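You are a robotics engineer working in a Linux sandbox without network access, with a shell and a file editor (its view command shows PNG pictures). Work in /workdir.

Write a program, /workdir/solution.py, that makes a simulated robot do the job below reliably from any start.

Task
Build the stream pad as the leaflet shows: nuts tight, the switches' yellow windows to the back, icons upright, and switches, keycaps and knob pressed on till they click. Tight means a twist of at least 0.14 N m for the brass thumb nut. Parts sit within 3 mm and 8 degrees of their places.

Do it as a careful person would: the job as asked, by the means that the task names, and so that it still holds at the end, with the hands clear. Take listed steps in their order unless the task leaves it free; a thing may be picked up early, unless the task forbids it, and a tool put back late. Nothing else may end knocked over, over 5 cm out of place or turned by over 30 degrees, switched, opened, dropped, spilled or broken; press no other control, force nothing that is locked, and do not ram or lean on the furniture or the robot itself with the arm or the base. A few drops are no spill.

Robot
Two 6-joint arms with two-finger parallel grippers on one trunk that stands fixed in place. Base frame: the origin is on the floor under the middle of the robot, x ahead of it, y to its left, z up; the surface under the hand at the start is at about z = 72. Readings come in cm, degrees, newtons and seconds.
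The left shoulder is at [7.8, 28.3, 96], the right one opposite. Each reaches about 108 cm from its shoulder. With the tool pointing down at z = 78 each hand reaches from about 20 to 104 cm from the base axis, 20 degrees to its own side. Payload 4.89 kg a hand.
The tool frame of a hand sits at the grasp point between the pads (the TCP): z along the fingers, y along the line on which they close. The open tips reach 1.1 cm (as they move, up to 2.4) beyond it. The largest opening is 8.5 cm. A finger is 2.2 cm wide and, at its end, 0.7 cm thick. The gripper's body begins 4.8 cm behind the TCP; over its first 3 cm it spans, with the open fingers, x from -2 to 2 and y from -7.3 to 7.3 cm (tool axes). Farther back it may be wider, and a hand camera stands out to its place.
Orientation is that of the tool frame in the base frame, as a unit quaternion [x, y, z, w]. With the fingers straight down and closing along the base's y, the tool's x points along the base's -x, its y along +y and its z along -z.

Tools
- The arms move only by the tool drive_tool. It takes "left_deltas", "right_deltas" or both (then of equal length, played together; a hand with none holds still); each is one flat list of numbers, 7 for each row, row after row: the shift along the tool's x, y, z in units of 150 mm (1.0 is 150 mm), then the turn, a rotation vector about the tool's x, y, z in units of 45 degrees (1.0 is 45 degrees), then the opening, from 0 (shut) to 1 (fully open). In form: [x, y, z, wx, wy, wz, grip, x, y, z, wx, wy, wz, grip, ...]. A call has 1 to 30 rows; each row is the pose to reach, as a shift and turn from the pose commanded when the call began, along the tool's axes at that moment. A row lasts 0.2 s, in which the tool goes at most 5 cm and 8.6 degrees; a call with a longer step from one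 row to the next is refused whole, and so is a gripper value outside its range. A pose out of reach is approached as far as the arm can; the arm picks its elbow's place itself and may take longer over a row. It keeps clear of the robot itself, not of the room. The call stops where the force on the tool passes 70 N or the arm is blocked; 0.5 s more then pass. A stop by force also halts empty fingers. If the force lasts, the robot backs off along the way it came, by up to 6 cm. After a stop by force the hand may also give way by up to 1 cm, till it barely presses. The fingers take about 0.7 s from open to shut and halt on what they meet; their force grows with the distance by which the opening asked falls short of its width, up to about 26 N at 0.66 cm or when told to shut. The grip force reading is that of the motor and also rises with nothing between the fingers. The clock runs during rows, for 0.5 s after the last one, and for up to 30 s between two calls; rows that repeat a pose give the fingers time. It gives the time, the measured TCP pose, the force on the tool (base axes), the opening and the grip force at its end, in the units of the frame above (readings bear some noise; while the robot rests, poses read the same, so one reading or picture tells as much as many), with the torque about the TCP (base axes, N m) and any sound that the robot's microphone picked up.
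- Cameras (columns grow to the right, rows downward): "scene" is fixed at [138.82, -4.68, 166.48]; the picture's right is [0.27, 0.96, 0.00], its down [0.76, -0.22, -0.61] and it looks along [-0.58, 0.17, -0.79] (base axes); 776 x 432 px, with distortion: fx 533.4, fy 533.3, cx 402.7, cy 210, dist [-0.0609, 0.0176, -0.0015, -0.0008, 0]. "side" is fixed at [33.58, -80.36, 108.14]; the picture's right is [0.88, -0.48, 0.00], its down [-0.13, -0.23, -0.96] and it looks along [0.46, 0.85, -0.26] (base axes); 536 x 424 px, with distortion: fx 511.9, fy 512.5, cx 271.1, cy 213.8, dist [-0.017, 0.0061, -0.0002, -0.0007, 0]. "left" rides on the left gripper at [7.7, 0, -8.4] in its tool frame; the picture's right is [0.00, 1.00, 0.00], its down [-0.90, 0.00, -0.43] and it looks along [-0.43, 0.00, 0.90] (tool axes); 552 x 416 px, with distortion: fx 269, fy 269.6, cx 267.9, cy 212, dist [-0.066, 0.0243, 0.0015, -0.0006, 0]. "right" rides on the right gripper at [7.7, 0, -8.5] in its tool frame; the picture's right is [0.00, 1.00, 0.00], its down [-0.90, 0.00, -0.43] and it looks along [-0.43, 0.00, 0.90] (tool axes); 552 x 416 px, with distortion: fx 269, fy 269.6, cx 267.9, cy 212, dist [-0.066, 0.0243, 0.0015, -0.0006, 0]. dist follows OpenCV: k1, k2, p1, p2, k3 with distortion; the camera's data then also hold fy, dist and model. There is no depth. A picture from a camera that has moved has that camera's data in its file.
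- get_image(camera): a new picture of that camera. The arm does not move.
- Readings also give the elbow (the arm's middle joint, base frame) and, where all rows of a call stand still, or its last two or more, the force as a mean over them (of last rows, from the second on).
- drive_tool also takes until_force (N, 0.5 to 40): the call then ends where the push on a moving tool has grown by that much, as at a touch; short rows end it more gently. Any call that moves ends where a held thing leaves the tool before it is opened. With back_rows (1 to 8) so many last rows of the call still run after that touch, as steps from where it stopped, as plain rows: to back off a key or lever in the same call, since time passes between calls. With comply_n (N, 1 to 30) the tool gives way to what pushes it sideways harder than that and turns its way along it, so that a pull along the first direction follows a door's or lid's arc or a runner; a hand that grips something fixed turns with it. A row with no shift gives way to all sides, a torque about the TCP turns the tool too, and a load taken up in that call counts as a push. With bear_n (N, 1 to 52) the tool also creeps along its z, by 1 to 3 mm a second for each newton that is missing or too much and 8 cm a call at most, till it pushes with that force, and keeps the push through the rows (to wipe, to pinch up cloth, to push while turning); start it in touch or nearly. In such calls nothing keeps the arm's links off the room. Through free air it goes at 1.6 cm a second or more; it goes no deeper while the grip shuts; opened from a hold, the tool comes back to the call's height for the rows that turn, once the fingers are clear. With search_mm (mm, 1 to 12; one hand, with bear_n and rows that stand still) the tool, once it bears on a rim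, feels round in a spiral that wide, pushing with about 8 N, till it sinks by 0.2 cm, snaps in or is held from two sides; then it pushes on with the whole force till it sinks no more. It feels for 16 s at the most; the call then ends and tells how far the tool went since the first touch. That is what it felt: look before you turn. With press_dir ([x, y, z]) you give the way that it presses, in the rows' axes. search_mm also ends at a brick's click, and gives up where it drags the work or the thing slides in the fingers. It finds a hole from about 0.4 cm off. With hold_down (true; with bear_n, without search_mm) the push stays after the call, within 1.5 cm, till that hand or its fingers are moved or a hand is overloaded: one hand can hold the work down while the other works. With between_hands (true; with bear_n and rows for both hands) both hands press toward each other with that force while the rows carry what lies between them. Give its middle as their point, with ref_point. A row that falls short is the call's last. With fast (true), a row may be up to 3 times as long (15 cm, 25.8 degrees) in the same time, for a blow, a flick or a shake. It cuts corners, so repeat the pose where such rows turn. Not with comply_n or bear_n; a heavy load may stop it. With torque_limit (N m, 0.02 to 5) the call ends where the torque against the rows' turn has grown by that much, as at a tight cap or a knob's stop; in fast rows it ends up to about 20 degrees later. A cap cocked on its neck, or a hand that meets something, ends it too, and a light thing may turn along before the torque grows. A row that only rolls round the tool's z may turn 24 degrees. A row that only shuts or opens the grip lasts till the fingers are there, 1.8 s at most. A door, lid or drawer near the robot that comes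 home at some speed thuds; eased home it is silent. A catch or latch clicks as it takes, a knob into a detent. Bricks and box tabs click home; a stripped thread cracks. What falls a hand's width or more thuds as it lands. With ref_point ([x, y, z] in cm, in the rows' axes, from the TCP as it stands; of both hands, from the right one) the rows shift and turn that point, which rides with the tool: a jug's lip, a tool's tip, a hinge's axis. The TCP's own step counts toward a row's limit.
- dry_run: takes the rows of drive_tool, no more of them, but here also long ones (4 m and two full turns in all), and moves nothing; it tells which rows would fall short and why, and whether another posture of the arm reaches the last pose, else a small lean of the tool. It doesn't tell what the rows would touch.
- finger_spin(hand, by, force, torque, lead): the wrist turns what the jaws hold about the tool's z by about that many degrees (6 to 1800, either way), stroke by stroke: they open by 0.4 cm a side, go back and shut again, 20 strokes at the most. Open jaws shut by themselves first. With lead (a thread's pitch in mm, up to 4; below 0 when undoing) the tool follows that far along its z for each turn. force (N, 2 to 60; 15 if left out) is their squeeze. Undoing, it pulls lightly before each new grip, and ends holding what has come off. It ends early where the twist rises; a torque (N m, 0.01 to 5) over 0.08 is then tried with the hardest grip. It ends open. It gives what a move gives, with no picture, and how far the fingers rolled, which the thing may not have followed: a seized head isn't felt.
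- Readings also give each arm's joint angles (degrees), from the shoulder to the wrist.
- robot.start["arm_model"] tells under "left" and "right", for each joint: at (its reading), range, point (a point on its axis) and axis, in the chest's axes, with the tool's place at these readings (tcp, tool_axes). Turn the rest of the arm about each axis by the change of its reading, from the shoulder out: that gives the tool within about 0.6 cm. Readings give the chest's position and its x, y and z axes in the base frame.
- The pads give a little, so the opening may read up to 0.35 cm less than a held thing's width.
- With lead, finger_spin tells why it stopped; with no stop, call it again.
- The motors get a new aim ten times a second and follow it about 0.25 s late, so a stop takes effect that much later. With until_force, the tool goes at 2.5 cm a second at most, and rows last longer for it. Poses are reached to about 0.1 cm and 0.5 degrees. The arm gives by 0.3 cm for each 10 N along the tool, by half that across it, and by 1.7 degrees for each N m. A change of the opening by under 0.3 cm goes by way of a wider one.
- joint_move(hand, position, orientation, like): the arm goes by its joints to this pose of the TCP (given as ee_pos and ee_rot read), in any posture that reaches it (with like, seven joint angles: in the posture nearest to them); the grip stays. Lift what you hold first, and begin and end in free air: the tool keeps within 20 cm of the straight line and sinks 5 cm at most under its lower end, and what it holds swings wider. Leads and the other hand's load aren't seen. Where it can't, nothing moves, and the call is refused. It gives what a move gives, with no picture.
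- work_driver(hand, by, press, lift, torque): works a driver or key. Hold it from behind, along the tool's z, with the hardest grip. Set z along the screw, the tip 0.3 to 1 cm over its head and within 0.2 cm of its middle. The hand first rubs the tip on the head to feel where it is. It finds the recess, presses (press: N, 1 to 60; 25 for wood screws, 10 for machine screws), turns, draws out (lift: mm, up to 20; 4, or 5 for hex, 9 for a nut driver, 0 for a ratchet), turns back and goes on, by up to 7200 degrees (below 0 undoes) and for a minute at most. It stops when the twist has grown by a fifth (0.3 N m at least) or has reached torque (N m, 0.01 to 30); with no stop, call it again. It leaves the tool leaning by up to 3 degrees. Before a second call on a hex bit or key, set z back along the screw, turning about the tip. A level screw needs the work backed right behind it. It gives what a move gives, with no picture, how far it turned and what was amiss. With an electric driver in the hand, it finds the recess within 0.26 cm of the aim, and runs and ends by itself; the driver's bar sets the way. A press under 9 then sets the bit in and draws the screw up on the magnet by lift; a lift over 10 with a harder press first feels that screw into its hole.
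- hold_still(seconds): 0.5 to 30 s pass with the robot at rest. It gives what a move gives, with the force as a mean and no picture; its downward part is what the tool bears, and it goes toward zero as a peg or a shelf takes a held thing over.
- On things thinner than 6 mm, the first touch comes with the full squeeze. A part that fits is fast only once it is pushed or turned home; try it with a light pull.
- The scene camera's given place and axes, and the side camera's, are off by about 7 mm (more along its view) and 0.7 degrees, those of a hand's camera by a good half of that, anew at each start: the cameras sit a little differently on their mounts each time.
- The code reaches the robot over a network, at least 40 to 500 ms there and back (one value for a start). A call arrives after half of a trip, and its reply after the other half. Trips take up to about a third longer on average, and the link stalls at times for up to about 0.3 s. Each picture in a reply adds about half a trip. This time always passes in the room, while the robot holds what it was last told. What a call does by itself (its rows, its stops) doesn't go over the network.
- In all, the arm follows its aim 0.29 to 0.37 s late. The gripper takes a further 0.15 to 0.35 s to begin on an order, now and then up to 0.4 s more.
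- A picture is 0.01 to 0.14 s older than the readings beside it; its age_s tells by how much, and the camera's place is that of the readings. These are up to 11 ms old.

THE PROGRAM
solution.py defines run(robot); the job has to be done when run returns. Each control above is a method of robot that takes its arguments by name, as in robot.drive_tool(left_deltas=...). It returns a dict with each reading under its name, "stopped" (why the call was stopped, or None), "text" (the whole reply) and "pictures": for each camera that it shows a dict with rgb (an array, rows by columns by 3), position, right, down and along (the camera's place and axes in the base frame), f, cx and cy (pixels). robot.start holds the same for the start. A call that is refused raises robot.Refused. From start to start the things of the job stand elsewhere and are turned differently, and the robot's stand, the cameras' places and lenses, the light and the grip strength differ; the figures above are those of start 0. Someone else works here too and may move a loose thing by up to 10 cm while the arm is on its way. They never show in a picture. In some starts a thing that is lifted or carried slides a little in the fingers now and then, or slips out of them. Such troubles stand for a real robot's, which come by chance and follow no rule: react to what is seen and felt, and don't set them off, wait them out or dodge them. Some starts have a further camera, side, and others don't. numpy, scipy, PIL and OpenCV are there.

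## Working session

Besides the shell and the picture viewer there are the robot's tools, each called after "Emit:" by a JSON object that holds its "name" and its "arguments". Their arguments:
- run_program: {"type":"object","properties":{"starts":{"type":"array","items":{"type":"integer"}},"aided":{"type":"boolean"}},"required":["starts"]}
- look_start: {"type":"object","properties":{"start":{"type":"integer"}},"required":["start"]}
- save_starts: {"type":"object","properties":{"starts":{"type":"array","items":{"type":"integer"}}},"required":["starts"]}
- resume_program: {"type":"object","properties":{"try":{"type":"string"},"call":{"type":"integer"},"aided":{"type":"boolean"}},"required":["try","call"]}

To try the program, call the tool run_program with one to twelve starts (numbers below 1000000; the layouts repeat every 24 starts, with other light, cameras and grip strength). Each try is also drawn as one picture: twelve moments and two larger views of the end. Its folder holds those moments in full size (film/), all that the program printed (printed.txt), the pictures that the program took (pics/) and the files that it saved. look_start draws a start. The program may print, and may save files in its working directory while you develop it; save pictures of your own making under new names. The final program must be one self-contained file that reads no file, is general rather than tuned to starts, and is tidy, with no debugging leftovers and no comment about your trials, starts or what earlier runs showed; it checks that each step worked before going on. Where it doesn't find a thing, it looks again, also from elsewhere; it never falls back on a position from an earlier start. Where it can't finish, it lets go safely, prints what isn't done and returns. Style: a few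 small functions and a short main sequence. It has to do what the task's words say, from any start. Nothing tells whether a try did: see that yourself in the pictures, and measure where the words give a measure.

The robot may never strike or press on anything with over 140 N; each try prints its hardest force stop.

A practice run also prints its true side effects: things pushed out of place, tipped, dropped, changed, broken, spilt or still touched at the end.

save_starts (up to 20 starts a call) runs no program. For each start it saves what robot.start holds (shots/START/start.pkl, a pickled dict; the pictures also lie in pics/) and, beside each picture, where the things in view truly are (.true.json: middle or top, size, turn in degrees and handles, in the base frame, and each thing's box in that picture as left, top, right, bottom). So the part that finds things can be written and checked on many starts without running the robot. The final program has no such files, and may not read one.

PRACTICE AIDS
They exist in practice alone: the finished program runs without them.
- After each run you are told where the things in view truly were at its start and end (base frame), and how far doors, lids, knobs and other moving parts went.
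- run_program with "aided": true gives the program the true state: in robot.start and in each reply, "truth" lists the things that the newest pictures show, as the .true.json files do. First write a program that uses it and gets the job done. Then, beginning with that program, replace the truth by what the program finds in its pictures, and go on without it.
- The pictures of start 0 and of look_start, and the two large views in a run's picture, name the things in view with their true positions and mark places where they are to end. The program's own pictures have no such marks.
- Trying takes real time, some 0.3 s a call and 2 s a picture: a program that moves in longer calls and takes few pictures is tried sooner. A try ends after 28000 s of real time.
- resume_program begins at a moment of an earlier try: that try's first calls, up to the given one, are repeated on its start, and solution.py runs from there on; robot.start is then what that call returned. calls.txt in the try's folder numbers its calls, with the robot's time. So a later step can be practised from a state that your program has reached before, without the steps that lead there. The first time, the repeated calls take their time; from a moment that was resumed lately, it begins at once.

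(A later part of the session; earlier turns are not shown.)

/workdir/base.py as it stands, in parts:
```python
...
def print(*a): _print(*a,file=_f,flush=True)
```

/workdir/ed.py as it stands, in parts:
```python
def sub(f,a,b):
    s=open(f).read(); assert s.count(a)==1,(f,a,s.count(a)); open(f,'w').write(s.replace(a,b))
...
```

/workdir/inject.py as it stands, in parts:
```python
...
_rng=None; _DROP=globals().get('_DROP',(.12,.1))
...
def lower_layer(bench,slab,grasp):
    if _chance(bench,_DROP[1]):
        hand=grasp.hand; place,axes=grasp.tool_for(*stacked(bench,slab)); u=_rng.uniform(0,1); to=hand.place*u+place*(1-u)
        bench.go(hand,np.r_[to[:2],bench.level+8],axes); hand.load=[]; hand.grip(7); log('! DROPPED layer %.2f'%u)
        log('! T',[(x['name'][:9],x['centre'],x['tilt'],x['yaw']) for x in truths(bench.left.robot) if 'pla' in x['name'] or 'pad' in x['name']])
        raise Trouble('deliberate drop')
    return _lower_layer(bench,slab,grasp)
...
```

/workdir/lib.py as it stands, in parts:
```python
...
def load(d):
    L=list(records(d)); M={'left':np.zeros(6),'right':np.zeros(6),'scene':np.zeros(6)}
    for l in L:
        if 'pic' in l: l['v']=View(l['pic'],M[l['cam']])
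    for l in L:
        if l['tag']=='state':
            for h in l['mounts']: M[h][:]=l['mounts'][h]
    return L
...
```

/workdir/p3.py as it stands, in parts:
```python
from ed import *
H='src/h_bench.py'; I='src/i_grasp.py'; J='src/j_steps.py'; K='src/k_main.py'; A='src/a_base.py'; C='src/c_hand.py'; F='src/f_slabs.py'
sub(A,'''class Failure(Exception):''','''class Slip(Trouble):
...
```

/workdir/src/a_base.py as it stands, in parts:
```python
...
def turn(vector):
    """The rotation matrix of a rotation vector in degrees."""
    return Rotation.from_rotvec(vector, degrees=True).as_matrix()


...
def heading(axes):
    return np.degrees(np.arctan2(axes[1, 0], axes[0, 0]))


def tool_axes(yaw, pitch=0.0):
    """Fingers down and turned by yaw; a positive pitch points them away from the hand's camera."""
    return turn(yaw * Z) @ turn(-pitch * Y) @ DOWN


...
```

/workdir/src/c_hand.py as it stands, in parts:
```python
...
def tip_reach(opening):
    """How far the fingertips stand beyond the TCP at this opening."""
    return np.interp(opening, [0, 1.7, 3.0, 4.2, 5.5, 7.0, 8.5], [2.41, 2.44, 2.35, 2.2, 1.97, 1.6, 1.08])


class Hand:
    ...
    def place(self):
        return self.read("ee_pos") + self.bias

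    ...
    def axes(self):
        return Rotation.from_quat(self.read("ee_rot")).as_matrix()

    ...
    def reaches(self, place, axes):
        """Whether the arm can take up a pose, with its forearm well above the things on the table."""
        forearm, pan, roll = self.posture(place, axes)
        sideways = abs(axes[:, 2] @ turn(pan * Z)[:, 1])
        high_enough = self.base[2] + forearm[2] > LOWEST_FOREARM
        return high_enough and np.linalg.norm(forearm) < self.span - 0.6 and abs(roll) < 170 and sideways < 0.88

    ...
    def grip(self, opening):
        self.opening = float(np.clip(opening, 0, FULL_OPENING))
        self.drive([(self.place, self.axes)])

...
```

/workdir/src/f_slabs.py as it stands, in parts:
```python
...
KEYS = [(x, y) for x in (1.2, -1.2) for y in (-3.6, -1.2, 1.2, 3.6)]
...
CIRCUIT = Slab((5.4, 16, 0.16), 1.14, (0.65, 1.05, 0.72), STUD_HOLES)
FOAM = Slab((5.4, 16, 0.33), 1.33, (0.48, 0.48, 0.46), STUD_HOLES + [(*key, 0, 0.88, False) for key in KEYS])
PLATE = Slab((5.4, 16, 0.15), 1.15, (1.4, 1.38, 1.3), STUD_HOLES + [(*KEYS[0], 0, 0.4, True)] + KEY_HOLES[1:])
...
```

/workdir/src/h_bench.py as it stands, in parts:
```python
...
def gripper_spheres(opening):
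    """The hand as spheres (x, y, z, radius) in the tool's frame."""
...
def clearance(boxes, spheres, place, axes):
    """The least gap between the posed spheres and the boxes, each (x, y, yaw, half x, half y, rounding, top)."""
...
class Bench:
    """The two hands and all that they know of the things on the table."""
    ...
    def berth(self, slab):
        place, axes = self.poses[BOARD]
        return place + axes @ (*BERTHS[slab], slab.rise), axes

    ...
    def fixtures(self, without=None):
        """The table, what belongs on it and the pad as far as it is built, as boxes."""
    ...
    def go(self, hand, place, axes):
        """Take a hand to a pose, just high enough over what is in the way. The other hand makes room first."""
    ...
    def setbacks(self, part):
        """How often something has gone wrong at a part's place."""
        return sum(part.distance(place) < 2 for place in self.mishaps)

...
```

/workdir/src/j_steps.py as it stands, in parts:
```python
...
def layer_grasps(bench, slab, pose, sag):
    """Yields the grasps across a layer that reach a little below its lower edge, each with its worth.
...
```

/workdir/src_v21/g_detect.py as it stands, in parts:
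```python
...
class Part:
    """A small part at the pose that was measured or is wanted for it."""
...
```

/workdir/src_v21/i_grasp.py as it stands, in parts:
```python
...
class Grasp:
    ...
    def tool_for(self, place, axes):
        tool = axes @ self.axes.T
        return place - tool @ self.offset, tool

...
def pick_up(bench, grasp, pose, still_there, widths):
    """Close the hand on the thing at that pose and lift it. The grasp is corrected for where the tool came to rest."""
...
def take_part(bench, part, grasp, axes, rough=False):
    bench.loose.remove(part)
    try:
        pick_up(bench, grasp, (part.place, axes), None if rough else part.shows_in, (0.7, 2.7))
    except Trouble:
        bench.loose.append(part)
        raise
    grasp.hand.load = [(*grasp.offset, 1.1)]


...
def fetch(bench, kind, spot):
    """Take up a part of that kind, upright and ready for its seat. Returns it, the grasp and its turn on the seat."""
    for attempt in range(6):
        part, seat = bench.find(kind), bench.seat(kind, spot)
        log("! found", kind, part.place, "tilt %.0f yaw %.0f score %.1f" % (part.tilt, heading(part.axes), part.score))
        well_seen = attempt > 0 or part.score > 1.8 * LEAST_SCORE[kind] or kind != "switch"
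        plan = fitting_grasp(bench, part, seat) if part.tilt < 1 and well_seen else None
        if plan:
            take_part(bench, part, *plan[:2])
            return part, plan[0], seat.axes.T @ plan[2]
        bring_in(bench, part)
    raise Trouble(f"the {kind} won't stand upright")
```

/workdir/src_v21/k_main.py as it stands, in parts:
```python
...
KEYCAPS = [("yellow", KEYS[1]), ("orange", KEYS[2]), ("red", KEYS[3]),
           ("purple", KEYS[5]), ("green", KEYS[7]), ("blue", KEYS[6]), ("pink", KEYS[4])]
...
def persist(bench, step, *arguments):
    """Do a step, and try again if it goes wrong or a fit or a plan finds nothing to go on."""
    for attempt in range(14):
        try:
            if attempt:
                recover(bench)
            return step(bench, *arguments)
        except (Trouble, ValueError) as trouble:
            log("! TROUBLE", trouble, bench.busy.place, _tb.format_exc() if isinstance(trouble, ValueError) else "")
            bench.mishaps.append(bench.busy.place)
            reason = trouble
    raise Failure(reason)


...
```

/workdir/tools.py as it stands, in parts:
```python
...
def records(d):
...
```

View /workdir/tmp/a.png

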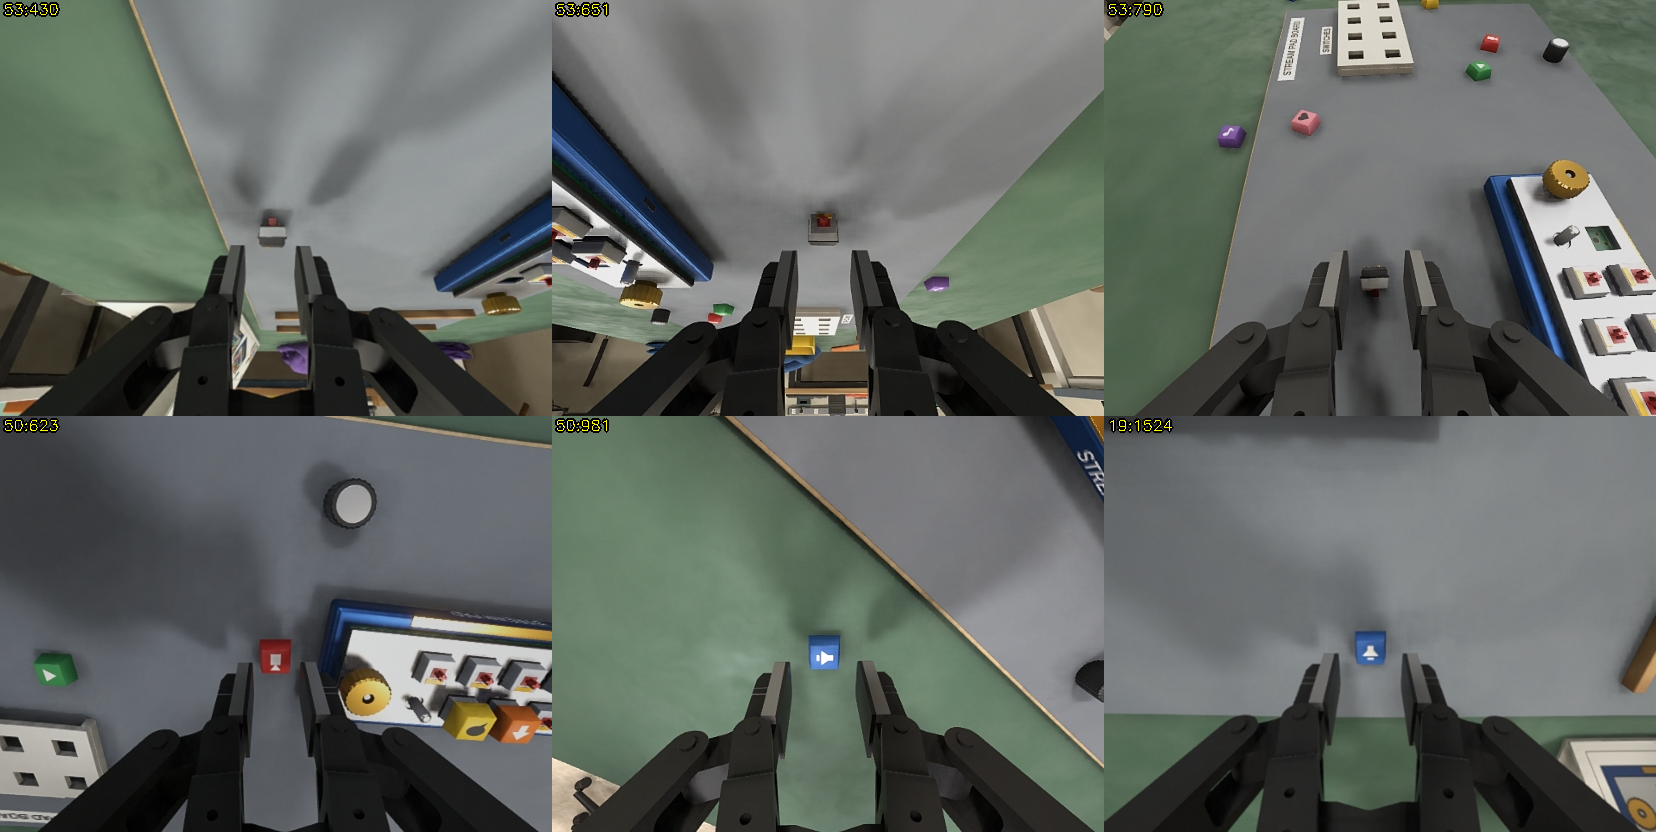

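```bash
cd /workdir && cat > p7.py <<'EOF'
from ed import *
I='src/i_grasp.py'; K='src/k_main.py'
sub(I,'''        pick_up(bench, grasp, (part.place, axes), None if rough else part.shows_in, (0.7, 2.7))''',
'''        pick_up(bench, grasp, (part.place, axes), None if rough or bench.setbacks(part) else part.shows_in, (0.7, 2.7))''')
sub(I,'''if part.tilt < 1 and well_seen else None''','''if part.tilt < 1 and well_seen and bench.setbacks(part) < 2 else None''')
sub(K,'bench.mishaps.append(bench.busy.place)','bench.mishaps.append(bench.busy.place + tip_reach(2) * bench.busy.axes[:, 2])')
sub('inject.py',"to=hand.place*u+place*(1-u)\n","to=hand.place*u+place*(1-u) if _rng.random()<.4 else place+17*u*Y\n")
sub('inject.py',"bench.go(hand,np.r_[to[:2],bench.level+8],axes); hand.load=[]; hand.grip(7)","bench.go(hand,np.r_[to[:2],place[2]+3.5],axes); hand.load=[]; hand.grip(7)")
EOF
python3 p7.py; (echo '_DROP=(.03,.3); _SPIN=.22; _CAP=5000'; cat inject.py) > e30.py; ./mk.sh e30.py; cat > t55.py <<'EOF'
from lib import *
# the layer grasps and the straightening pose, checked offline
class R: start=pickle.load(open('shots/0/start.pkl','rb'))
b=Bench(R); c=[l for l in records('runs/027_start54') if l['tag']=='check'][-1]
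b.poses={globals()[n]:p for n,p in c['poses'].items()}; b.layers=[CIRCUIT,FOAM]; b.loose=[Part(*p) for p in c['loose']]
for pose in (b.berth(PLATE),(np.array([84,11,b.level+.15]),np.eye(3)),(np.array([76.2,13,b.level+2.1]),turn(-15*X))):
    w,g=max(layer_grasps(b,PLATE,pose,0),key=lambda o:o[0]); p,a=g.tool_for(*pose)
    print('%.2f'%w,g.offset,g.opening,a[:,2],'lowest %.2f'%((p+gripper_spheres(5.4)[:100,:3]@a.T)[:,2].min()-pose[0][2]))
b.layers.append(PLATE); b.fitted={(k,s):0 for k,s in KEYCAPS[:5]}
seat=b.seat('blue',KEYS[6]); boxes=b.fixtures(); top=seat.place+(.15+.475-.36)*Z
for yaw in (90,270):
    a=turn(-9*seat.axes[:,1])@tool_axes(heading(seat.axes)+yaw)
    print([round(clearance(boxes,gripper_spheres(o),top-tip_reach(1)*a[:,2],a),2) for o in (2.5,2.26,2,1.66)],b.left.reaches(top+2.4*Z,a))
EOF
OMP_NUM_THREADS=1 python3 t55.py
```

```text
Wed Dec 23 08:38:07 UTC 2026
2.90 [0.   0.   1.54] 7 [ 0.  0. -1.] lowest -0.45
2.60 [-0.81  0.    1.64] 6.1 [-0.   -0.64 -0.77] lowest -0.45
2.90 [0.   0.   1.54] 7 [ 0.   -0.26 -0.97] lowest -0.72
[np.float64(0.14), np.float64(0.1), np.float64(0.06), np.float64(0.02)] True
[np.float64(0.14), np.float64(0.1), np.float64(0.06), np.float64(0.02)] True
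```

Emit:
{"name": "run_program", "arguments": {"starts": [14,50,51,52,53,54,55,56,57,58,59,60], "aided": true}}

```text
start 14: the program ran to its end; ended at 2672 s after 1624 calls; force stops 0; side effects: none; picture: runs/030_start14/film.png
truly, at the start (base frame, cm): pad circuit board middle [71.7, 39.5, 74.8], turned -90.0 degrees; plate foam middle [80.7, 39.5, 74.1], turned -90.0 degrees; switch plate middle [89.7, 39.5, 74.0], turned -90.0 degrees; brass thumb nut middle [58.3, 3.4, 72.7], turned -92.0 degrees; brass thumb nut middle [68.3, 12.9, 73.6], turned -35.0 degrees; hot swap switch middle [91.3, 21.8, 73.7], turned 71.0 degrees; hot swap switch middle [94.7, 6.7, 73.7], turned -58.0 degrees; hot swap switch middle [81.7, 0.0, 73.7], turned 133.0 degrees; hot swap switch middle [70.0, -13.3, 73.7], turned 176.0 degrees; hot swap switch middle [67.7, -16.5, 73.7], turned 163.0 degrees; hot swap switch middle [85.1, 7.2, 73.7], turned 84.0 degrees; hot swap switch middle [76.1, -25.2, 73.7], turned -55.0 degrees; red icon keycap middle [75.9, -28.9, 72.5], turned -56.0 degrees; orange icon keycap middle [60.9, 15.1, 72.5], turned 14.0 degrees; yellow icon keycap middle [88.9, -8.8, 73.4], turned 50.0 degrees; green icon keycap middle [81.6, -8.3, 73.4], turned -169.0 degrees
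truly, at the end (base frame, cm): pad circuit board middle [76.1, 11.6, 75.4], turned -90.0 degrees; plate foam middle [76.1, 11.6, 74.8], turned -90.0 degrees; switch plate middle [76.1, 11.7, 75.1], turned -91.0 degrees; brass thumb nut middle [76.1, 18.6, 75.8], turned -122.0 degrees; brass thumb nut middle [76.0, 4.6, 75.8], turned -56.0 degrees; hot swap switch middle [74.8, 8.1, 75.5], turned -90.0 degrees; hot swap switch middle [77.3, 15.3, 75.5], turned -91.0 degrees; hot swap switch middle [77.3, 10.5, 75.5], turned -91.0 degrees; hot swap switch middle [74.9, 10.5, 75.5], turned -91.0 degrees; hot swap switch middle [74.9, 12.9, 75.5], turned -90.0 degrees; hot swap switch middle [74.9, 15.3, 75.5], turned -90.0 degrees; red icon keycap middle [77.3, 15.3, 76.3], turned -87.0 degrees; orange icon keycap middle [77.3, 12.9, 76.3], turned -91.0 degrees; yellow icon keycap middle [77.3, 10.5, 76.3], turned -91.0 degrees; green icon keycap middle [74.9, 15.3, 76.3], turned -90.0 degrees; blue icon keycap middle [74.9, 12.9, 76.3], turned -88.0 degrees
TimeoutError: wall cap

start 50: the program ran to its end; ended at 2574 s after 1634 calls; force stops 0; side effects: none; picture: runs/030_start50/film.png
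truly, at the start (base frame, cm): pad circuit board middle [71.7, 29.5, 74.8], turned -90.0 degrees; plate foam middle [80.7, 29.5, 74.1], turned -90.0 degrees; switch plate middle [89.7, 29.5, 74.0], turned -90.0 degrees; brass thumb nut middle [86.5, -3.7, 73.6], turned -36.0 degrees; brass thumb nut middle [81.1, 15.0, 73.6], turned 19.0 degrees; hot swap switch middle [69.9, -13.8, 73.7], turned -178.0 degrees; hot swap switch middle [93.4, -29.4, 73.7], turned 95.0 degrees; hot swap switch middle [70.9, -28.7, 73.7], turned 58.0 degrees; hot swap switch middle [91.9, -18.3, 73.7], turned -104.0 degrees; hot swap switch middle [91.2, 4.3, 73.7], turned 11.0 degrees; hot swap switch middle [78.8, -31.8, 73.7], turned -107.0 degrees; hot swap switch middle [85.1, -40.1, 72.8], turned -114.0 degrees; red icon keycap middle [76.2, -9.7, 73.4], turned 6.0 degrees; orange icon keycap middle [81.5, -15.1, 73.4], turned -54.0 degrees; yellow icon keycap middle [74.0, -16.9, 73.4], turned -115.0 degrees; green icon keycap middle [78.5, -22.5, 73.4], turned 93.0 degrees
truly, at the end (base frame, cm): pad circuit board middle [76.2, 1.5, 75.4], turned -90.0 degrees; plate foam middle [76.1, 1.5, 74.8], turned -90.0 degrees; switch plate middle [76.1, 1.4, 75.1], turned -90.0 degrees; brass thumb nut middle [76.1, 8.5, 75.8], turned -59.0 degrees; brass thumb nut middle [76.1, -5.5, 75.8], turned -31.0 degrees; hot swap switch middle [74.9, 0.2, 75.5], turned -91.0 degrees; hot swap switch middle [74.9, -2.2, 75.5], turned -89.0 degrees; hot swap switch middle [77.3, 5.0, 75.5], turned -89.0 degrees; hot swap switch middle [75.5, -13.6, 74.2], turned 35.0 degrees; hot swap switch middle [74.9, 5.0, 75.5], turned -90.0 degrees; hot swap switch middle [77.3, 2.6, 75.5], turned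 -90.0 degrees; hot swap switch middle [77.3, 0.2, 75.5], turned -90.0 degrees; red icon keycap middle [77.3, 5.0, 76.3], turned -89.0 degrees; orange icon keycap middle [77.3, 2.6, 76.3], turned -87.0 degrees; yellow icon keycap middle [77.3, 0.2, 76.3], turned -89.0 degrees; green icon keycap middle [74.9, 5.0, 76.3], turned -92.0 degrees
TimeoutError: wall cap

start 51: the program ran to its end; ended at 2222 s after 1226 calls; force stops 0; side effects: none; picture: runs/030_start51/film.png
truly, at the start (base frame, cm): pad circuit board middle [76.7, 24.5, 74.8], turned -90.0 degrees; plate foam middle [85.7, 24.5, 74.1], turned -90.0 degrees; switch plate middle [94.7, 24.5, 74.0], turned -90.0 degrees; brass thumb nut middle [64.4, -2.5, 72.7], turned -149.0 degrees; brass thumb nut middle [94.0, -14.8, 73.6], turned -38.0 degrees; hot swap switch middle [84.9, -43.7, 72.8], turned -99.0 degrees; hot swap switch middle [66.4, -12.3, 72.7], turned 42.0 degrees; hot swap switch middle [89.4, -8.7, 73.7], turned 51.0 degrees; hot swap switch middle [72.8, -25.5, 73.7], turned 124.0 degrees; hot swap switch middle [70.3, -3.7, 73.7], turned 17.0 degrees; hot swap switch middle [100.7, -17.8, 73.7], turned -58.0 degrees; hot swap switch middle [75.4, -29.0, 73.7], turned -23.0 degrees; red icon keycap middle [68.5, -22.7, 72.9], turned 112.0 degrees; orange icon keycap middle [86.3, -16.3, 73.4], turned -45.0 degrees; yellow icon keycap middle [100.8, -35.4, 73.4], turned -22.0 degrees; green icon keycap middle [76.1, -38.8, 73.4], turned 60.0 degrees
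truly, at the end (base frame, cm): pad circuit board middle [81.1, -3.4, 75.4], turned -90.0 degrees; plate foam middle [81.1, -3.4, 74.8], turned -90.0 degrees; switch plate middle [81.1, -3.4, 75.1], turned -91.0 degrees; brass thumb nut middle [81.1, 3.6, 75.8], turned -167.0 degrees; brass thumb nut middle [81.0, -10.4, 75.8], turned 32.0 degrees; hot swap switch middle [82.3, -2.2, 75.5], turned -91.0 degrees; hot swap switch middle [79.9, -2.2, 75.5], turned -91.0 degrees; hot swap switch middle [82.2, -4.6, 75.5], turned -92.0 degrees; hot swap switch middle [79.8, -4.6, 75.5], turned -91.0 degrees; hot swap switch middle [79.9, 0.2, 75.5], turned -90.0 degrees; hot swap switch middle [79.8, -7.0, 75.5], turned -91.0 degrees; hot swap switch middle [82.3, 0.2, 75.5], turned -91.0 degrees; red icon keycap middle [82.3, 0.2, 76.3], turned -91.0 degrees; orange icon keycap middle [82.3, -2.2, 76.3], turned -91.0 degrees; yellow icon keycap middle [82.2, -4.6, 76.3], turned -92.0 degrees; green icon keycap middle [79.9, 0.3, 76.5], turned -92.0 degrees
TimeoutError: wall cap

start 52: the program ran to its end; ended at 2503 s after 1573 calls; force stops 0; side effects: none; picture: runs/030_start52/film.png
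truly, at the start (base frame, cm): pad circuit board middle [66.7, 34.5, 74.8], turned -90.0 degrees; plate foam middle [75.7, 34.5, 74.1], turned -90.0 degrees; switch plate middle [84.7, 34.5, 74.0], turned -90.0 degrees; brass thumb nut middle [97.2, 14.5, 72.7], turned 1.0 degrees; brass thumb nut middle [58.3, 14.3, 73.0], turned 56.0 degrees; hot swap switch middle [86.3, 16.2, 73.7], turned 169.0 degrees; hot swap switch middle [60.7, -14.7, 73.7], turned -97.0 degrees; hot swap switch middle [76.5, -30.1, 73.8], turned 69.0 degrees; hot swap switch middle [93.2, -20.7, 72.8], turned 10.0 degrees; hot swap switch middle [87.1, -10.6, 73.7], turned 121.0 degrees; hot swap switch middle [73.0, -25.8, 73.7], turned -70.0 degrees; hot swap switch middle [66.4, -10.8, 73.7], turned -128.0 degrees; red icon keycap middle [91.1, 1.2, 73.4], turned -93.0 degrees; orange icon keycap middle [67.7, -26.0, 73.4], turned 95.0 degrees; yellow icon keycap middle [58.5, -0.2, 72.9], turned -126.0 degrees; green icon keycap middle [91.6, -36.3, 72.5], turned 139.0 degrees
truly, at the end (base frame, cm): pad circuit board middle [71.2, 6.4, 75.4], turned -90.0 degrees; plate foam middle [71.1, 6.5, 74.8], turned -90.0 degrees; switch plate middle [71.1, 6.5, 75.1], turned -90.0 degrees; brass thumb nut middle [71.1, 13.5, 75.8], turned -61.0 degrees; brass thumb nut middle [71.1, -0.5, 75.8], turned -92.0 degrees; hot swap switch middle [69.9, 7.7, 75.5], turned -90.0 degrees; hot swap switch middle [69.9, 10.1, 75.5], turned -91.0 degrees; hot swap switch middle [72.3, 5.3, 75.5], turned -91.0 degrees; hot swap switch middle [69.9, 2.9, 75.5], turned -90.0 degrees; hot swap switch middle [72.3, 10.1, 75.5], turned -91.0 degrees; hot swap switch middle [73.6, -8.4, 74.2], turned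 -73.0 degrees; red icon keycap middle [72.3, 10.1, 76.3], turned -90.0 degrees; orange icon keycap middle [72.3, 7.7, 76.3], turned -91.0 degrees; yellow icon keycap middle [72.3, 5.3, 76.3], turned -90.0 degrees; green icon keycap middle [91.6, -36.3, 72.5], turned 139.0 degrees; blue icon keycap middle [91.1, -23.5, 73.4], turned 70.0 degrees
TimeoutError: wall cap

start 53: the program ran to its end; ended at 956 s after 675 calls; force stops 0; side effects: none; picture: runs/030_start53/film.png
truly, at the start (base frame, cm): pad circuit board middle [66.7, 24.5, 74.8], turned -90.0 degrees; plate foam middle [75.7, 24.5, 74.1], turned -90.0 degrees; switch plate middle [84.7, 24.5, 74.0], turned -90.0 degrees; brass thumb nut middle [81.9, 8.7, 73.6], turned 125.0 degrees; brass thumb nut middle [90.7, -7.2, 73.6], turned 123.0 degrees; hot swap switch middle [61.2, -9.4, 73.7], turned 44.0 degrees; hot swap switch middle [93.2, -36.4, 72.7], turned -117.0 degrees; hot swap switch middle [69.4, -40.5, 73.7], turned -154.0 degrees; hot swap switch middle [88.5, -34.7, 73.7], turned -65.0 degrees; hot swap switch middle [78.4, 3.3, 73.7], turned 15.0 degrees; hot swap switch middle [90.5, -1.6, 73.7], turned 145.0 degrees; hot swap switch middle [58.1, -18.4, 72.8], turned 29.0 degrees; red icon keycap middle [68.5, -30.6, 73.4], turned 155.0 degrees; orange icon keycap middle [58.9, 6.4, 73.0], turned 142.0 degrees; yellow icon keycap middle [73.2, -41.0, 73.4], turned -170.0 degrees; green icon keycap middle [71.2, -25.6, 73.4], turned -164.0 degrees
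truly, at the end (base frame, cm): pad circuit board middle [71.3, -3.4, 75.4], turned -90.0 degrees; plate foam middle [71.1, -3.5, 74.8], turned -90.0 degrees; switch plate middle [74.6, 4.6, 75.5], turned -90.0 degrees; brass thumb nut middle [81.9, 8.7, 73.6], turned 125.0 degrees; brass thumb nut middle [90.7, -7.2, 73.6], turned 123.0 degrees; hot swap switch middle [61.2, -9.4, 73.7], turned 44.0 degrees; hot swap switch middle [93.2, -36.4, 72.7], turned -117.0 degrees; hot swap switch middle [69.4, -40.5, 73.7], turned -154.0 degrees; hot swap switch middle [88.5, -34.7, 73.7], turned -65.0 degrees; hot swap switch middle [78.5, 3.3, 73.7], turned 14.0 degrees; hot swap switch middle [90.5, -1.6, 73.7], turned 145.0 degrees; hot swap switch middle [58.1, -18.4, 72.8], turned 29.0 degrees; red icon keycap middle [68.5, -30.6, 73.4], turned 155.0 degrees; orange icon keycap middle [58.9, 6.4, 73.0], turned 143.0 degrees; yellow icon keycap middle [73.2, -41.0, 73.4], turned -170.0 degrees; green icon keycap middle [71.2, -25.6, 73.4], turned -164.0 degrees
Stopped: a piece of the pad isn't to be seen. Not done: plate, thumb nut, thumb nut, switch, switch, switch, switch, switch, switch, switch, yellow keycap, orange keycap, red keycap, purple keycap, green keycap, blue keycap, pink keycap, knob, last check.

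start 54: the program ran to its end; ended at 824 s after 608 calls; force stops 0; side effects: none; picture: runs/030_start54/film.png
truly, at the start (base frame, cm): pad circuit board middle [71.7, 29.5, 74.8], turned -90.0 degrees; plate foam middle [80.7, 29.5, 74.1], turned -90.0 degrees; switch plate middle [89.7, 29.5, 74.0], turned -90.0 degrees; brass thumb nut middle [91.4, 0.7, 73.6], turned 130.0 degrees; brass thumb nut middle [60.5, 11.0, 72.7], turned -72.0 degrees; hot swap switch middle [71.4, -29.3, 73.7], turned -49.0 degrees; hot swap switch middle [81.1, -10.5, 73.7], turned -34.0 degrees; hot swap switch middle [94.3, -29.7, 73.7], turned -42.0 degrees; hot swap switch middle [74.7, -16.8, 73.7], turned 76.0 degrees; hot swap switch middle [73.0, -23.0, 73.7], turned 31.0 degrees; hot swap switch middle [93.5, -6.2, 73.7], turned -6.0 degrees; hot swap switch middle [95.3, -1.2, 73.7], turned 119.0 degrees; red icon keycap middle [69.1, -24.4, 73.4], turned 98.0 degrees; orange icon keycap middle [78.5, -22.4, 73.4], turned -16.0 degrees; yellow icon keycap middle [62.0, -4.1, 72.5], turned -83.0 degrees; green icon keycap middle [92.7, -23.5, 73.4], turned 168.0 degrees
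truly, at the end (base frame, cm): pad circuit board middle [76.2, 1.4, 75.4], turned -90.0 degrees; plate foam middle [76.3, 1.5, 74.8], turned -90.0 degrees; switch plate middle [91.9, 29.5, 74.0], turned -98.0 degrees; brass thumb nut middle [91.4, 0.7, 73.6], turned 130.0 degrees; brass thumb nut middle [60.5, 11.0, 72.7], turned -72.0 degrees; hot swap switch middle [71.4, -29.3, 73.7], turned -49.0 degrees; hot swap switch middle [81.1, -10.5, 73.7], turned -34.0 degrees; hot swap switch middle [94.3, -29.7, 73.7], turned -42.0 degrees; hot swap switch middle [74.7, -16.8, 73.7], turned 76.0 degrees; hot swap switch middle [73.0, -23.0, 73.7], turned 31.0 degrees; hot swap switch middle [93.5, -6.2, 73.7], turned -6.0 degrees; hot swap switch middle [95.3, -1.2, 73.7], turned 119.0 degrees; red icon keycap middle [69.1, -24.4, 73.4], turned 98.0 degrees; orange icon keycap middle [78.5, -22.4, 73.4], turned -16.0 degrees; yellow icon keycap middle [62.0, -4.1, 72.5], turned -83.0 degrees; green icon keycap middle [92.7, -23.5, 73.4], turned 168.0 degrees
Stopped: the grip missed. Not done: plate, thumb nut, thumb nut, switch, switch, switch, switch, switch, switch, switch, yellow keycap, orange keycap, red keycap, purple keycap, green keycap, blue keycap, pink keycap, knob, last check.

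start 55: the program ran to its end; ended at 1531 s after 898 calls; force stops 0; side effects: none; picture: runs/030_start55/film.png
truly, at the start (base frame, cm): pad circuit board middle [66.7, 24.5, 74.8], turned -90.0 degrees; plate foam middle [75.7, 24.5, 74.1], turned -90.0 degrees; switch plate middle [84.7, 24.5, 74.0], turned -90.0 degrees; brass thumb nut middle [78.0, -2.2, 73.6], turned 116.0 degrees; brass thumb nut middle [67.4, 12.3, 73.6], turned 135.0 degrees; hot swap switch middle [62.2, -16.7, 73.7], turned -87.0 degrees; hot swap switch middle [63.3, -21.0, 73.7], turned 119.0 degrees; hot swap switch middle [89.4, -9.7, 73.7], turned 107.0 degrees; hot swap switch middle [60.4, -25.1, 73.7], turned -43.0 degrees; hot swap switch middle [92.7, 1.3, 72.8], turned -176.0 degrees; hot swap switch middle [60.8, -35.6, 73.7], turned 98.0 degrees; hot swap switch middle [72.5, -24.9, 73.7], turned -76.0 degrees; red icon keycap middle [58.9, -0.4, 73.0], turned -167.0 degrees; orange icon keycap middle [67.7, -39.5, 73.4], turned -92.0 degrees; yellow icon keycap middle [63.0, 0.4, 73.4], turned 146.0 degrees; green icon keycap middle [88.3, -51.2, 72.5], turned -51.0 degrees
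truly, at the end (base frame, cm): pad circuit board middle [71.0, -3.4, 75.4], turned -90.0 degrees; plate foam middle [71.0, -3.4, 74.8], turned -90.0 degrees; switch plate middle [71.0, -3.4, 75.1], turned -91.0 degrees; brass thumb nut middle [71.1, 3.6, 75.8], turned 92.0 degrees; brass thumb nut middle [71.0, -10.4, 75.8], turned 99.0 degrees; hot swap switch middle [72.3, 0.2, 75.5], turned -90.0 degrees; hot swap switch middle [69.9, 0.2, 75.5], turned -90.0 degrees; hot swap switch middle [69.8, -7.0, 75.5], turned -90.0 degrees; hot swap switch middle [69.8, -2.2, 75.5], turned -91.0 degrees; hot swap switch middle [72.2, -2.2, 75.5], turned -91.0 degrees; hot swap switch middle [72.2, -4.6, 75.5], turned -90.0 degrees; hot swap switch middle [69.8, -4.6, 75.5], turned -92.0 degrees; red icon keycap middle [72.3, 0.2, 76.3], turned -91.0 degrees; orange icon keycap middle [72.2, -2.2, 76.3], turned -90.0 degrees; yellow icon keycap middle [72.2, -4.6, 76.3], turned -91.0 degrees; green icon keycap middle [69.9, 0.2, 76.3], turned -90.0 degrees

start 56: the program ran to its end; ended at 2400 s after 1232 calls; force stops 0; side effects: sp switch is still touched; picture: runs/030_start56/film.png
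truly, at the start (base frame, cm): pad circuit board middle [66.7, 34.5, 74.8], turned -90.0 degrees; plate foam middle [75.7, 34.5, 74.1], turned -90.0 degrees; switch plate middle [84.7, 34.5, 74.0], turned -90.0 degrees; brass thumb nut middle [56.9, 15.5, 72.7], turned -150.0 degrees; brass thumb nut middle [88.3, 14.5, 73.6], turned 30.0 degrees; hot swap switch middle [93.8, 0.2, 72.8], turned 118.0 degrees; hot swap switch middle [58.1, -22.7, 72.8], turned -132.0 degrees; hot swap switch middle [84.5, -5.1, 73.7], turned 37.0 degrees; hot swap switch middle [78.8, -33.7, 72.8], turned 123.0 degrees; hot swap switch middle [63.0, -22.2, 73.7], turned -91.0 degrees; hot swap switch middle [89.0, -21.0, 73.7], turned -148.0 degrees; hot swap switch middle [72.0, -11.0, 73.7], turned -170.0 degrees; red icon keycap middle [78.8, 14.3, 73.4], turned -70.0 degrees; orange icon keycap middle [72.1, -33.0, 72.5], turned 51.0 degrees; yellow icon keycap middle [88.3, -6.2, 73.4], turned 58.0 degrees; green icon keycap middle [60.2, -8.3, 73.4], turned -146.0 degrees
truly, at the end (base frame, cm): pad circuit board middle [70.4, 6.7, 75.4], turned -92.0 degrees; plate foam middle [70.3, 6.7, 74.8], turned -92.0 degrees; switch plate middle [70.4, 6.7, 75.1], turned -92.0 degrees; brass thumb nut middle [70.6, 13.6, 75.8], turned -162.0 degrees; brass thumb nut middle [70.1, -0.4, 75.8], turned -45.0 degrees; hot swap switch middle [69.3, 10.3, 75.5], turned -92.0 degrees; hot swap switch middle [71.5, 5.4, 75.5], turned -92.0 degrees; hot swap switch middle [71.7, 10.2, 75.5], turned -92.0 degrees; hot swap switch middle [69.2, 7.9, 75.5], turned -91.0 degrees; hot swap switch middle [71.4, 21.6, 73.7], turned -40.0 degrees; hot swap switch middle [69.0, 3.1, 75.5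], turned -92.0 degrees; hot swap switch middle [69.1, 5.5, 75.5], turned -93.0 degrees; red icon keycap middle [78.8, 14.3, 73.4], turned -70.0 degrees; orange icon keycap middle [68.2, 21.9, 73.7], turned 44.0 degrees; yellow icon keycap middle [71.5, 5.4, 76.3], turned -92.0 degrees; green icon keycap middle [60.2, -8.3, 73.4], turned -146.0 degrees
TimeoutError: wall cap

start 57: the program ran to its end; ended at 2826 s after 1374 calls; force stops 0; side effects: none; picture: runs/030_start57/film.png
truly, at the start (base frame, cm): pad circuit board middle [71.7, 29.5, 74.8], turned -90.0 degrees; plate foam middle [80.7, 29.5, 74.1], turned -90.0 degrees; switch plate middle [89.7, 29.5, 74.0], turned -90.0 degrees; brass thumb nut middle [85.3, -6.7, 73.6], turned 140.0 degrees; brass thumb nut middle [69.0, 9.6, 73.6], turned 69.0 degrees; hot swap switch middle [89.2, 11.5, 73.7], turned 19.0 degrees; hot swap switch middle [65.7, -19.5, 73.7], turned 164.0 degrees; hot swap switch middle [74.7, -37.9, 72.8], turned 18.0 degrees; hot swap switch middle [70.9, -20.4, 73.7], turned 177.0 degrees; hot swap switch middle [94.5, -21.6, 73.7], turned -178.0 degrees; hot swap switch middle [61.2, -9.9, 72.8], turned -118.0 degrees; hot swap switch middle [88.2, -12.3, 73.7], turned -80.0 degrees; red icon keycap middle [97.5, -0.7, 73.0], turned 171.0 degrees; orange icon keycap middle [63.9, -18.2, 72.9], turned 99.0 degrees; yellow icon keycap middle [78.4, -14.5, 73.4], turned 180.0 degrees; green icon keycap middle [65.7, 1.6, 73.4], turned -84.0 degrees
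truly, at the end (base frame, cm): pad circuit board middle [76.1, 1.5, 75.4], turned -89.0 degrees; plate foam middle [76.2, 1.5, 74.8], turned -89.0 degrees; switch plate middle [76.2, 1.5, 75.1], turned -89.0 degrees; brass thumb nut middle [76.0, 8.5, 75.8], turned 129.0 degrees; brass thumb nut middle [76.3, -5.5, 75.8], turned 53.0 degrees; hot swap switch middle [77.3, 5.1, 75.5], turned -89.0 degrees; hot swap switch middle [75.1, -2.1, 75.5], turned -89.0 degrees; hot swap switch middle [77.4, 2.7, 75.5], turned -89.0 degrees; hot swap switch middle [75.0, 2.7, 75.5], turned -89.0 degrees; hot swap switch middle [77.4, 0.3, 75.5], turned -89.0 degrees; hot swap switch middle [74.9, 5.1, 75.5], turned -89.0 degrees; red icon keycap middle [77.3, 5.1, 76.3], turned -89.0 degrees; orange icon keycap middle [77.4, 2.7, 76.3], turned -88.0 degrees; yellow icon keycap middle [77.4, 0.3, 76.3], turned -89.0 degrees; green icon keycap middle [74.9, 5.1, 76.3], turned -89.0 degrees; blue icon keycap middle [75.0, 2.7, 76.3], turned -88.0 degrees
TimeoutError: wall cap

start 58: the program ran to its end; ended at 978 s after 690 calls; force stops 0; side effects: none; picture: runs/030_start58/film.png
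truly, at the start (base frame, cm): pad circuit board middle [71.7, 34.5, 74.8], turned -90.0 degrees; plate foam middle [80.7, 34.5, 74.1], turned -90.0 degrees; switch plate middle [89.7, 34.5, 74.0], turned -90.0 degrees; brass thumb nut middle [93.8, 17.3, 73.6], turned 104.0 degrees; brass thumb nut middle [87.6, 10.8, 73.6], turned 41.0 degrees; hot swap switch middle [82.3, -6.5, 73.7], turned -50.0 degrees; hot swap switch middle [90.4, -13.5, 73.7], turned -46.0 degrees; hot swap switch middle [67.0, -8.4, 73.7], turned 84.0 degrees; hot swap switch middle [98.1, -7.9, 72.7], turned -14.0 degrees; hot swap switch middle [72.1, -32.6, 72.8], turned -155.0 degrees; hot swap switch middle [84.3, -14.4, 73.7], turned 28.0 degrees; hot swap switch middle [99.1, -24.2, 72.7], turned 99.0 degrees; red icon keycap middle [81.4, 19.6, 73.4], turned 2.0 degrees; orange icon keycap middle [65.4, 1.6, 73.4], turned -72.0 degrees; yellow icon keycap middle [82.4, -1.9, 73.4], turned -30.0 degrees; green icon keycap middle [92.8, -9.1, 73.4], turned 106.0 degrees
truly, at the end (base frame, cm): pad circuit board middle [75.8, 6.4, 75.4], turned -87.0 degrees; plate foam middle [75.9, 6.3, 74.8], turned -87.0 degrees; switch plate middle [80.0, 11.9, 75.6], turned -76.0 degrees; brass thumb nut middle [93.8, 17.3, 73.6], turned 104.0 degrees; brass thumb nut middle [87.6, 10.8, 73.6], turned 41.0 degrees; hot swap switch middle [82.3, -6.5, 73.7], turned -50.0 degrees; hot swap switch middle [90.4, -13.5, 73.7], turned -46.0 degrees; hot swap switch middle [67.0, -8.4, 73.7], turned 84.0 degrees; hot swap switch middle [98.1, -7.9, 72.7], turned -14.0 degrees; hot swap switch middle [72.1, -32.6, 72.8], turned -155.0 degrees; hot swap switch middle [84.3, -14.4, 73.7], turned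 28.0 degrees; hot swap switch middle [99.1, -24.2, 72.7], turned 99.0 degrees; red icon keycap middle [81.6, 19.7, 73.4], turned 7.0 degrees; orange icon keycap middle [65.4, 1.6, 73.4], turned -72.0 degrees; yellow icon keycap middle [82.4, -1.9, 73.4], turned -30.0 degrees; green icon keycap middle [92.8, -9.1, 73.4], turned 106.0 degrees
Stopped: a piece of the pad isn't to be seen. Not done: plate, thumb nut, thumb nut, switch, switch, switch, switch, switch, switch, switch, yellow keycap, orange keycap, red keycap, purple keycap, green keycap, blue keycap, pink keycap, knob, last check.

start 59: the program ran to its end; ended at 1910 s after 1125 calls; force stops 0; side effects: none; picture: runs/030_start59/film.png
truly, at the start (base frame, cm): pad circuit board middle [71.7, 34.5, 74.8], turned -90.0 degrees; plate foam middle [80.7, 34.5, 74.1], turned -90.0 degrees; switch plate middle [89.7, 34.5, 74.0], turned -90.0 degrees; brass thumb nut middle [86.8, 16.3, 73.6], turned -155.0 degrees; brass thumb nut middle [91.0, 20.8, 73.6], turned 59.0 degrees; hot swap switch middle [93.9, -18.7, 73.7], turned -166.0 degrees; hot swap switch middle [70.6, -29.0, 73.7], turned -116.0 degrees; hot swap switch middle [81.2, -19.3, 73.7], turned -169.0 degrees; hot swap switch middle [77.0, -8.8, 73.7], turned -158.0 degrees; hot swap switch middle [66.5, -29.3, 73.7], turned 86.0 degrees; hot swap switch middle [62.4, -18.4, 72.7], turned 159.0 degrees; hot swap switch middle [78.3, -4.9, 73.7], turned 130.0 degrees; red icon keycap middle [97.5, -0.3, 72.9], turned 101.0 degrees; orange icon keycap middle [67.1, -21.9, 73.4], turned 156.0 degrees; yellow icon keycap middle [93.2, 6.6, 73.4], turned 39.0 degrees; green icon keycap middle [59.1, 6.8, 72.5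], turned 32.0 degrees
truly, at the end (base frame, cm): pad circuit board middle [76.1, 6.3, 75.4], turned -92.0 degrees; plate foam middle [76.0, 6.4, 74.8], turned -91.0 degrees; switch plate middle [76.1, 6.3, 75.1], turned -91.0 degrees; brass thumb nut middle [76.2, 13.4, 75.8], turned -151.0 degrees; brass thumb nut middle [75.9, -0.6, 75.8], turned -2.0 degrees; hot swap switch middle [74.8, 2.8, 75.5], turned -92.0 degrees; hot swap switch middle [77.3, 7.5, 75.5], turned -93.0 degrees; hot swap switch middle [74.9, 7.6, 75.5], turned -92.0 degrees; hot swap switch middle [77.3, 5.1, 75.5], turned -91.0 degrees; hot swap switch middle [77.4, 9.9, 75.5], turned -91.0 degrees; hot swap switch middle [74.9, 5.2, 75.5], turned -91.0 degrees; hot swap switch middle [75.0, 10.0, 75.5], turned -91.0 degrees; red icon keycap middle [77.4, 9.9, 76.3], turned -91.0 degrees; orange icon keycap middle [77.3, 7.5, 76.3], turned -91.0 degrees; yellow icon keycap middle [77.3, 5.1, 76.3], turned -92.0 degrees; green icon keycap middle [75.0, 10.0, 76.3], turned -91.0 degrees

start 60: the program ran to its end; ended at 2704 s after 1592 calls; force stops 0; side effects: none; picture: runs/030_start60/film.png
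truly, at the start (base frame, cm): pad circuit board middle [66.7, 24.5, 74.8], turned -90.0 degrees; plate foam middle [75.7, 24.5, 74.1], turned -90.0 degrees; switch plate middle [84.7, 24.5, 74.0], turned -90.0 degrees; brass thumb nut middle [57.7, 7.4, 72.7], turned 109.0 degrees; brass thumb nut middle [89.4, -2.6, 73.6], turned 44.0 degrees; hot swap switch middle [62.3, -11.4, 73.7], turned -165.0 degrees; hot swap switch middle [73.0, -39.3, 73.7], turned -170.0 degrees; hot swap switch middle [84.8, -22.4, 73.7], turned 29.0 degrees; hot swap switch middle [68.9, -39.0, 73.7], turned -180.0 degrees; hot swap switch middle [73.9, -22.1, 73.7], turned 171.0 degrees; hot swap switch middle [60.3, -35.9, 73.7], turned -97.0 degrees; hot swap switch middle [87.2, -34.4, 73.7], turned -149.0 degrees; red icon keycap middle [79.0, -2.3, 73.4], turned -46.0 degrees; orange icon keycap middle [62.6, -1.9, 73.4], turned -161.0 degrees; yellow icon keycap middle [61.7, -31.2, 73.4], turned -114.0 degrees; green icon keycap middle [84.8, -48.1, 72.5], turned -9.0 degrees
truly, at the end (base frame, cm): pad circuit board middle [71.3, -3.5, 75.4], turned -89.0 degrees; plate foam middle [71.3, -3.5, 74.8], turned -90.0 degrees; switch plate middle [71.3, -3.6, 75.1], turned -90.0 degrees; brass thumb nut middle [71.2, 3.5, 75.8], turned 54.0 degrees; brass thumb nut middle [71.3, -10.5, 75.8], turned -2.0 degrees; hot swap switch middle [72.5, -4.8, 75.5], turned -90.0 degrees; hot swap switch middle [70.1, -2.4, 75.5], turned -91.0 degrees; hot swap switch middle [72.5, 0.0, 75.5], turned -90.0 degrees; hot swap switch middle [70.1, 0.0, 75.5], turned -90.0 degrees; hot swap switch middle [72.5, -2.4, 75.5], turned -92.0 degrees; hot swap switch middle [70.1, -4.8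, 75.5], turned -90.0 degrees; hot swap switch middle [70.1, -7.2, 75.5], turned -90.0 degrees; red icon keycap middle [72.5, 0.0, 76.3], turned -91.0 degrees; orange icon keycap middle [72.5, -2.4, 76.3], turned -90.0 degrees; yellow icon keycap middle [72.5, -4.8, 76.3], turned -91.0 degrees; green icon keycap middle [70.1, 0.0, 76.3], turned -90.0 degrees
TimeoutError: wall cap
```

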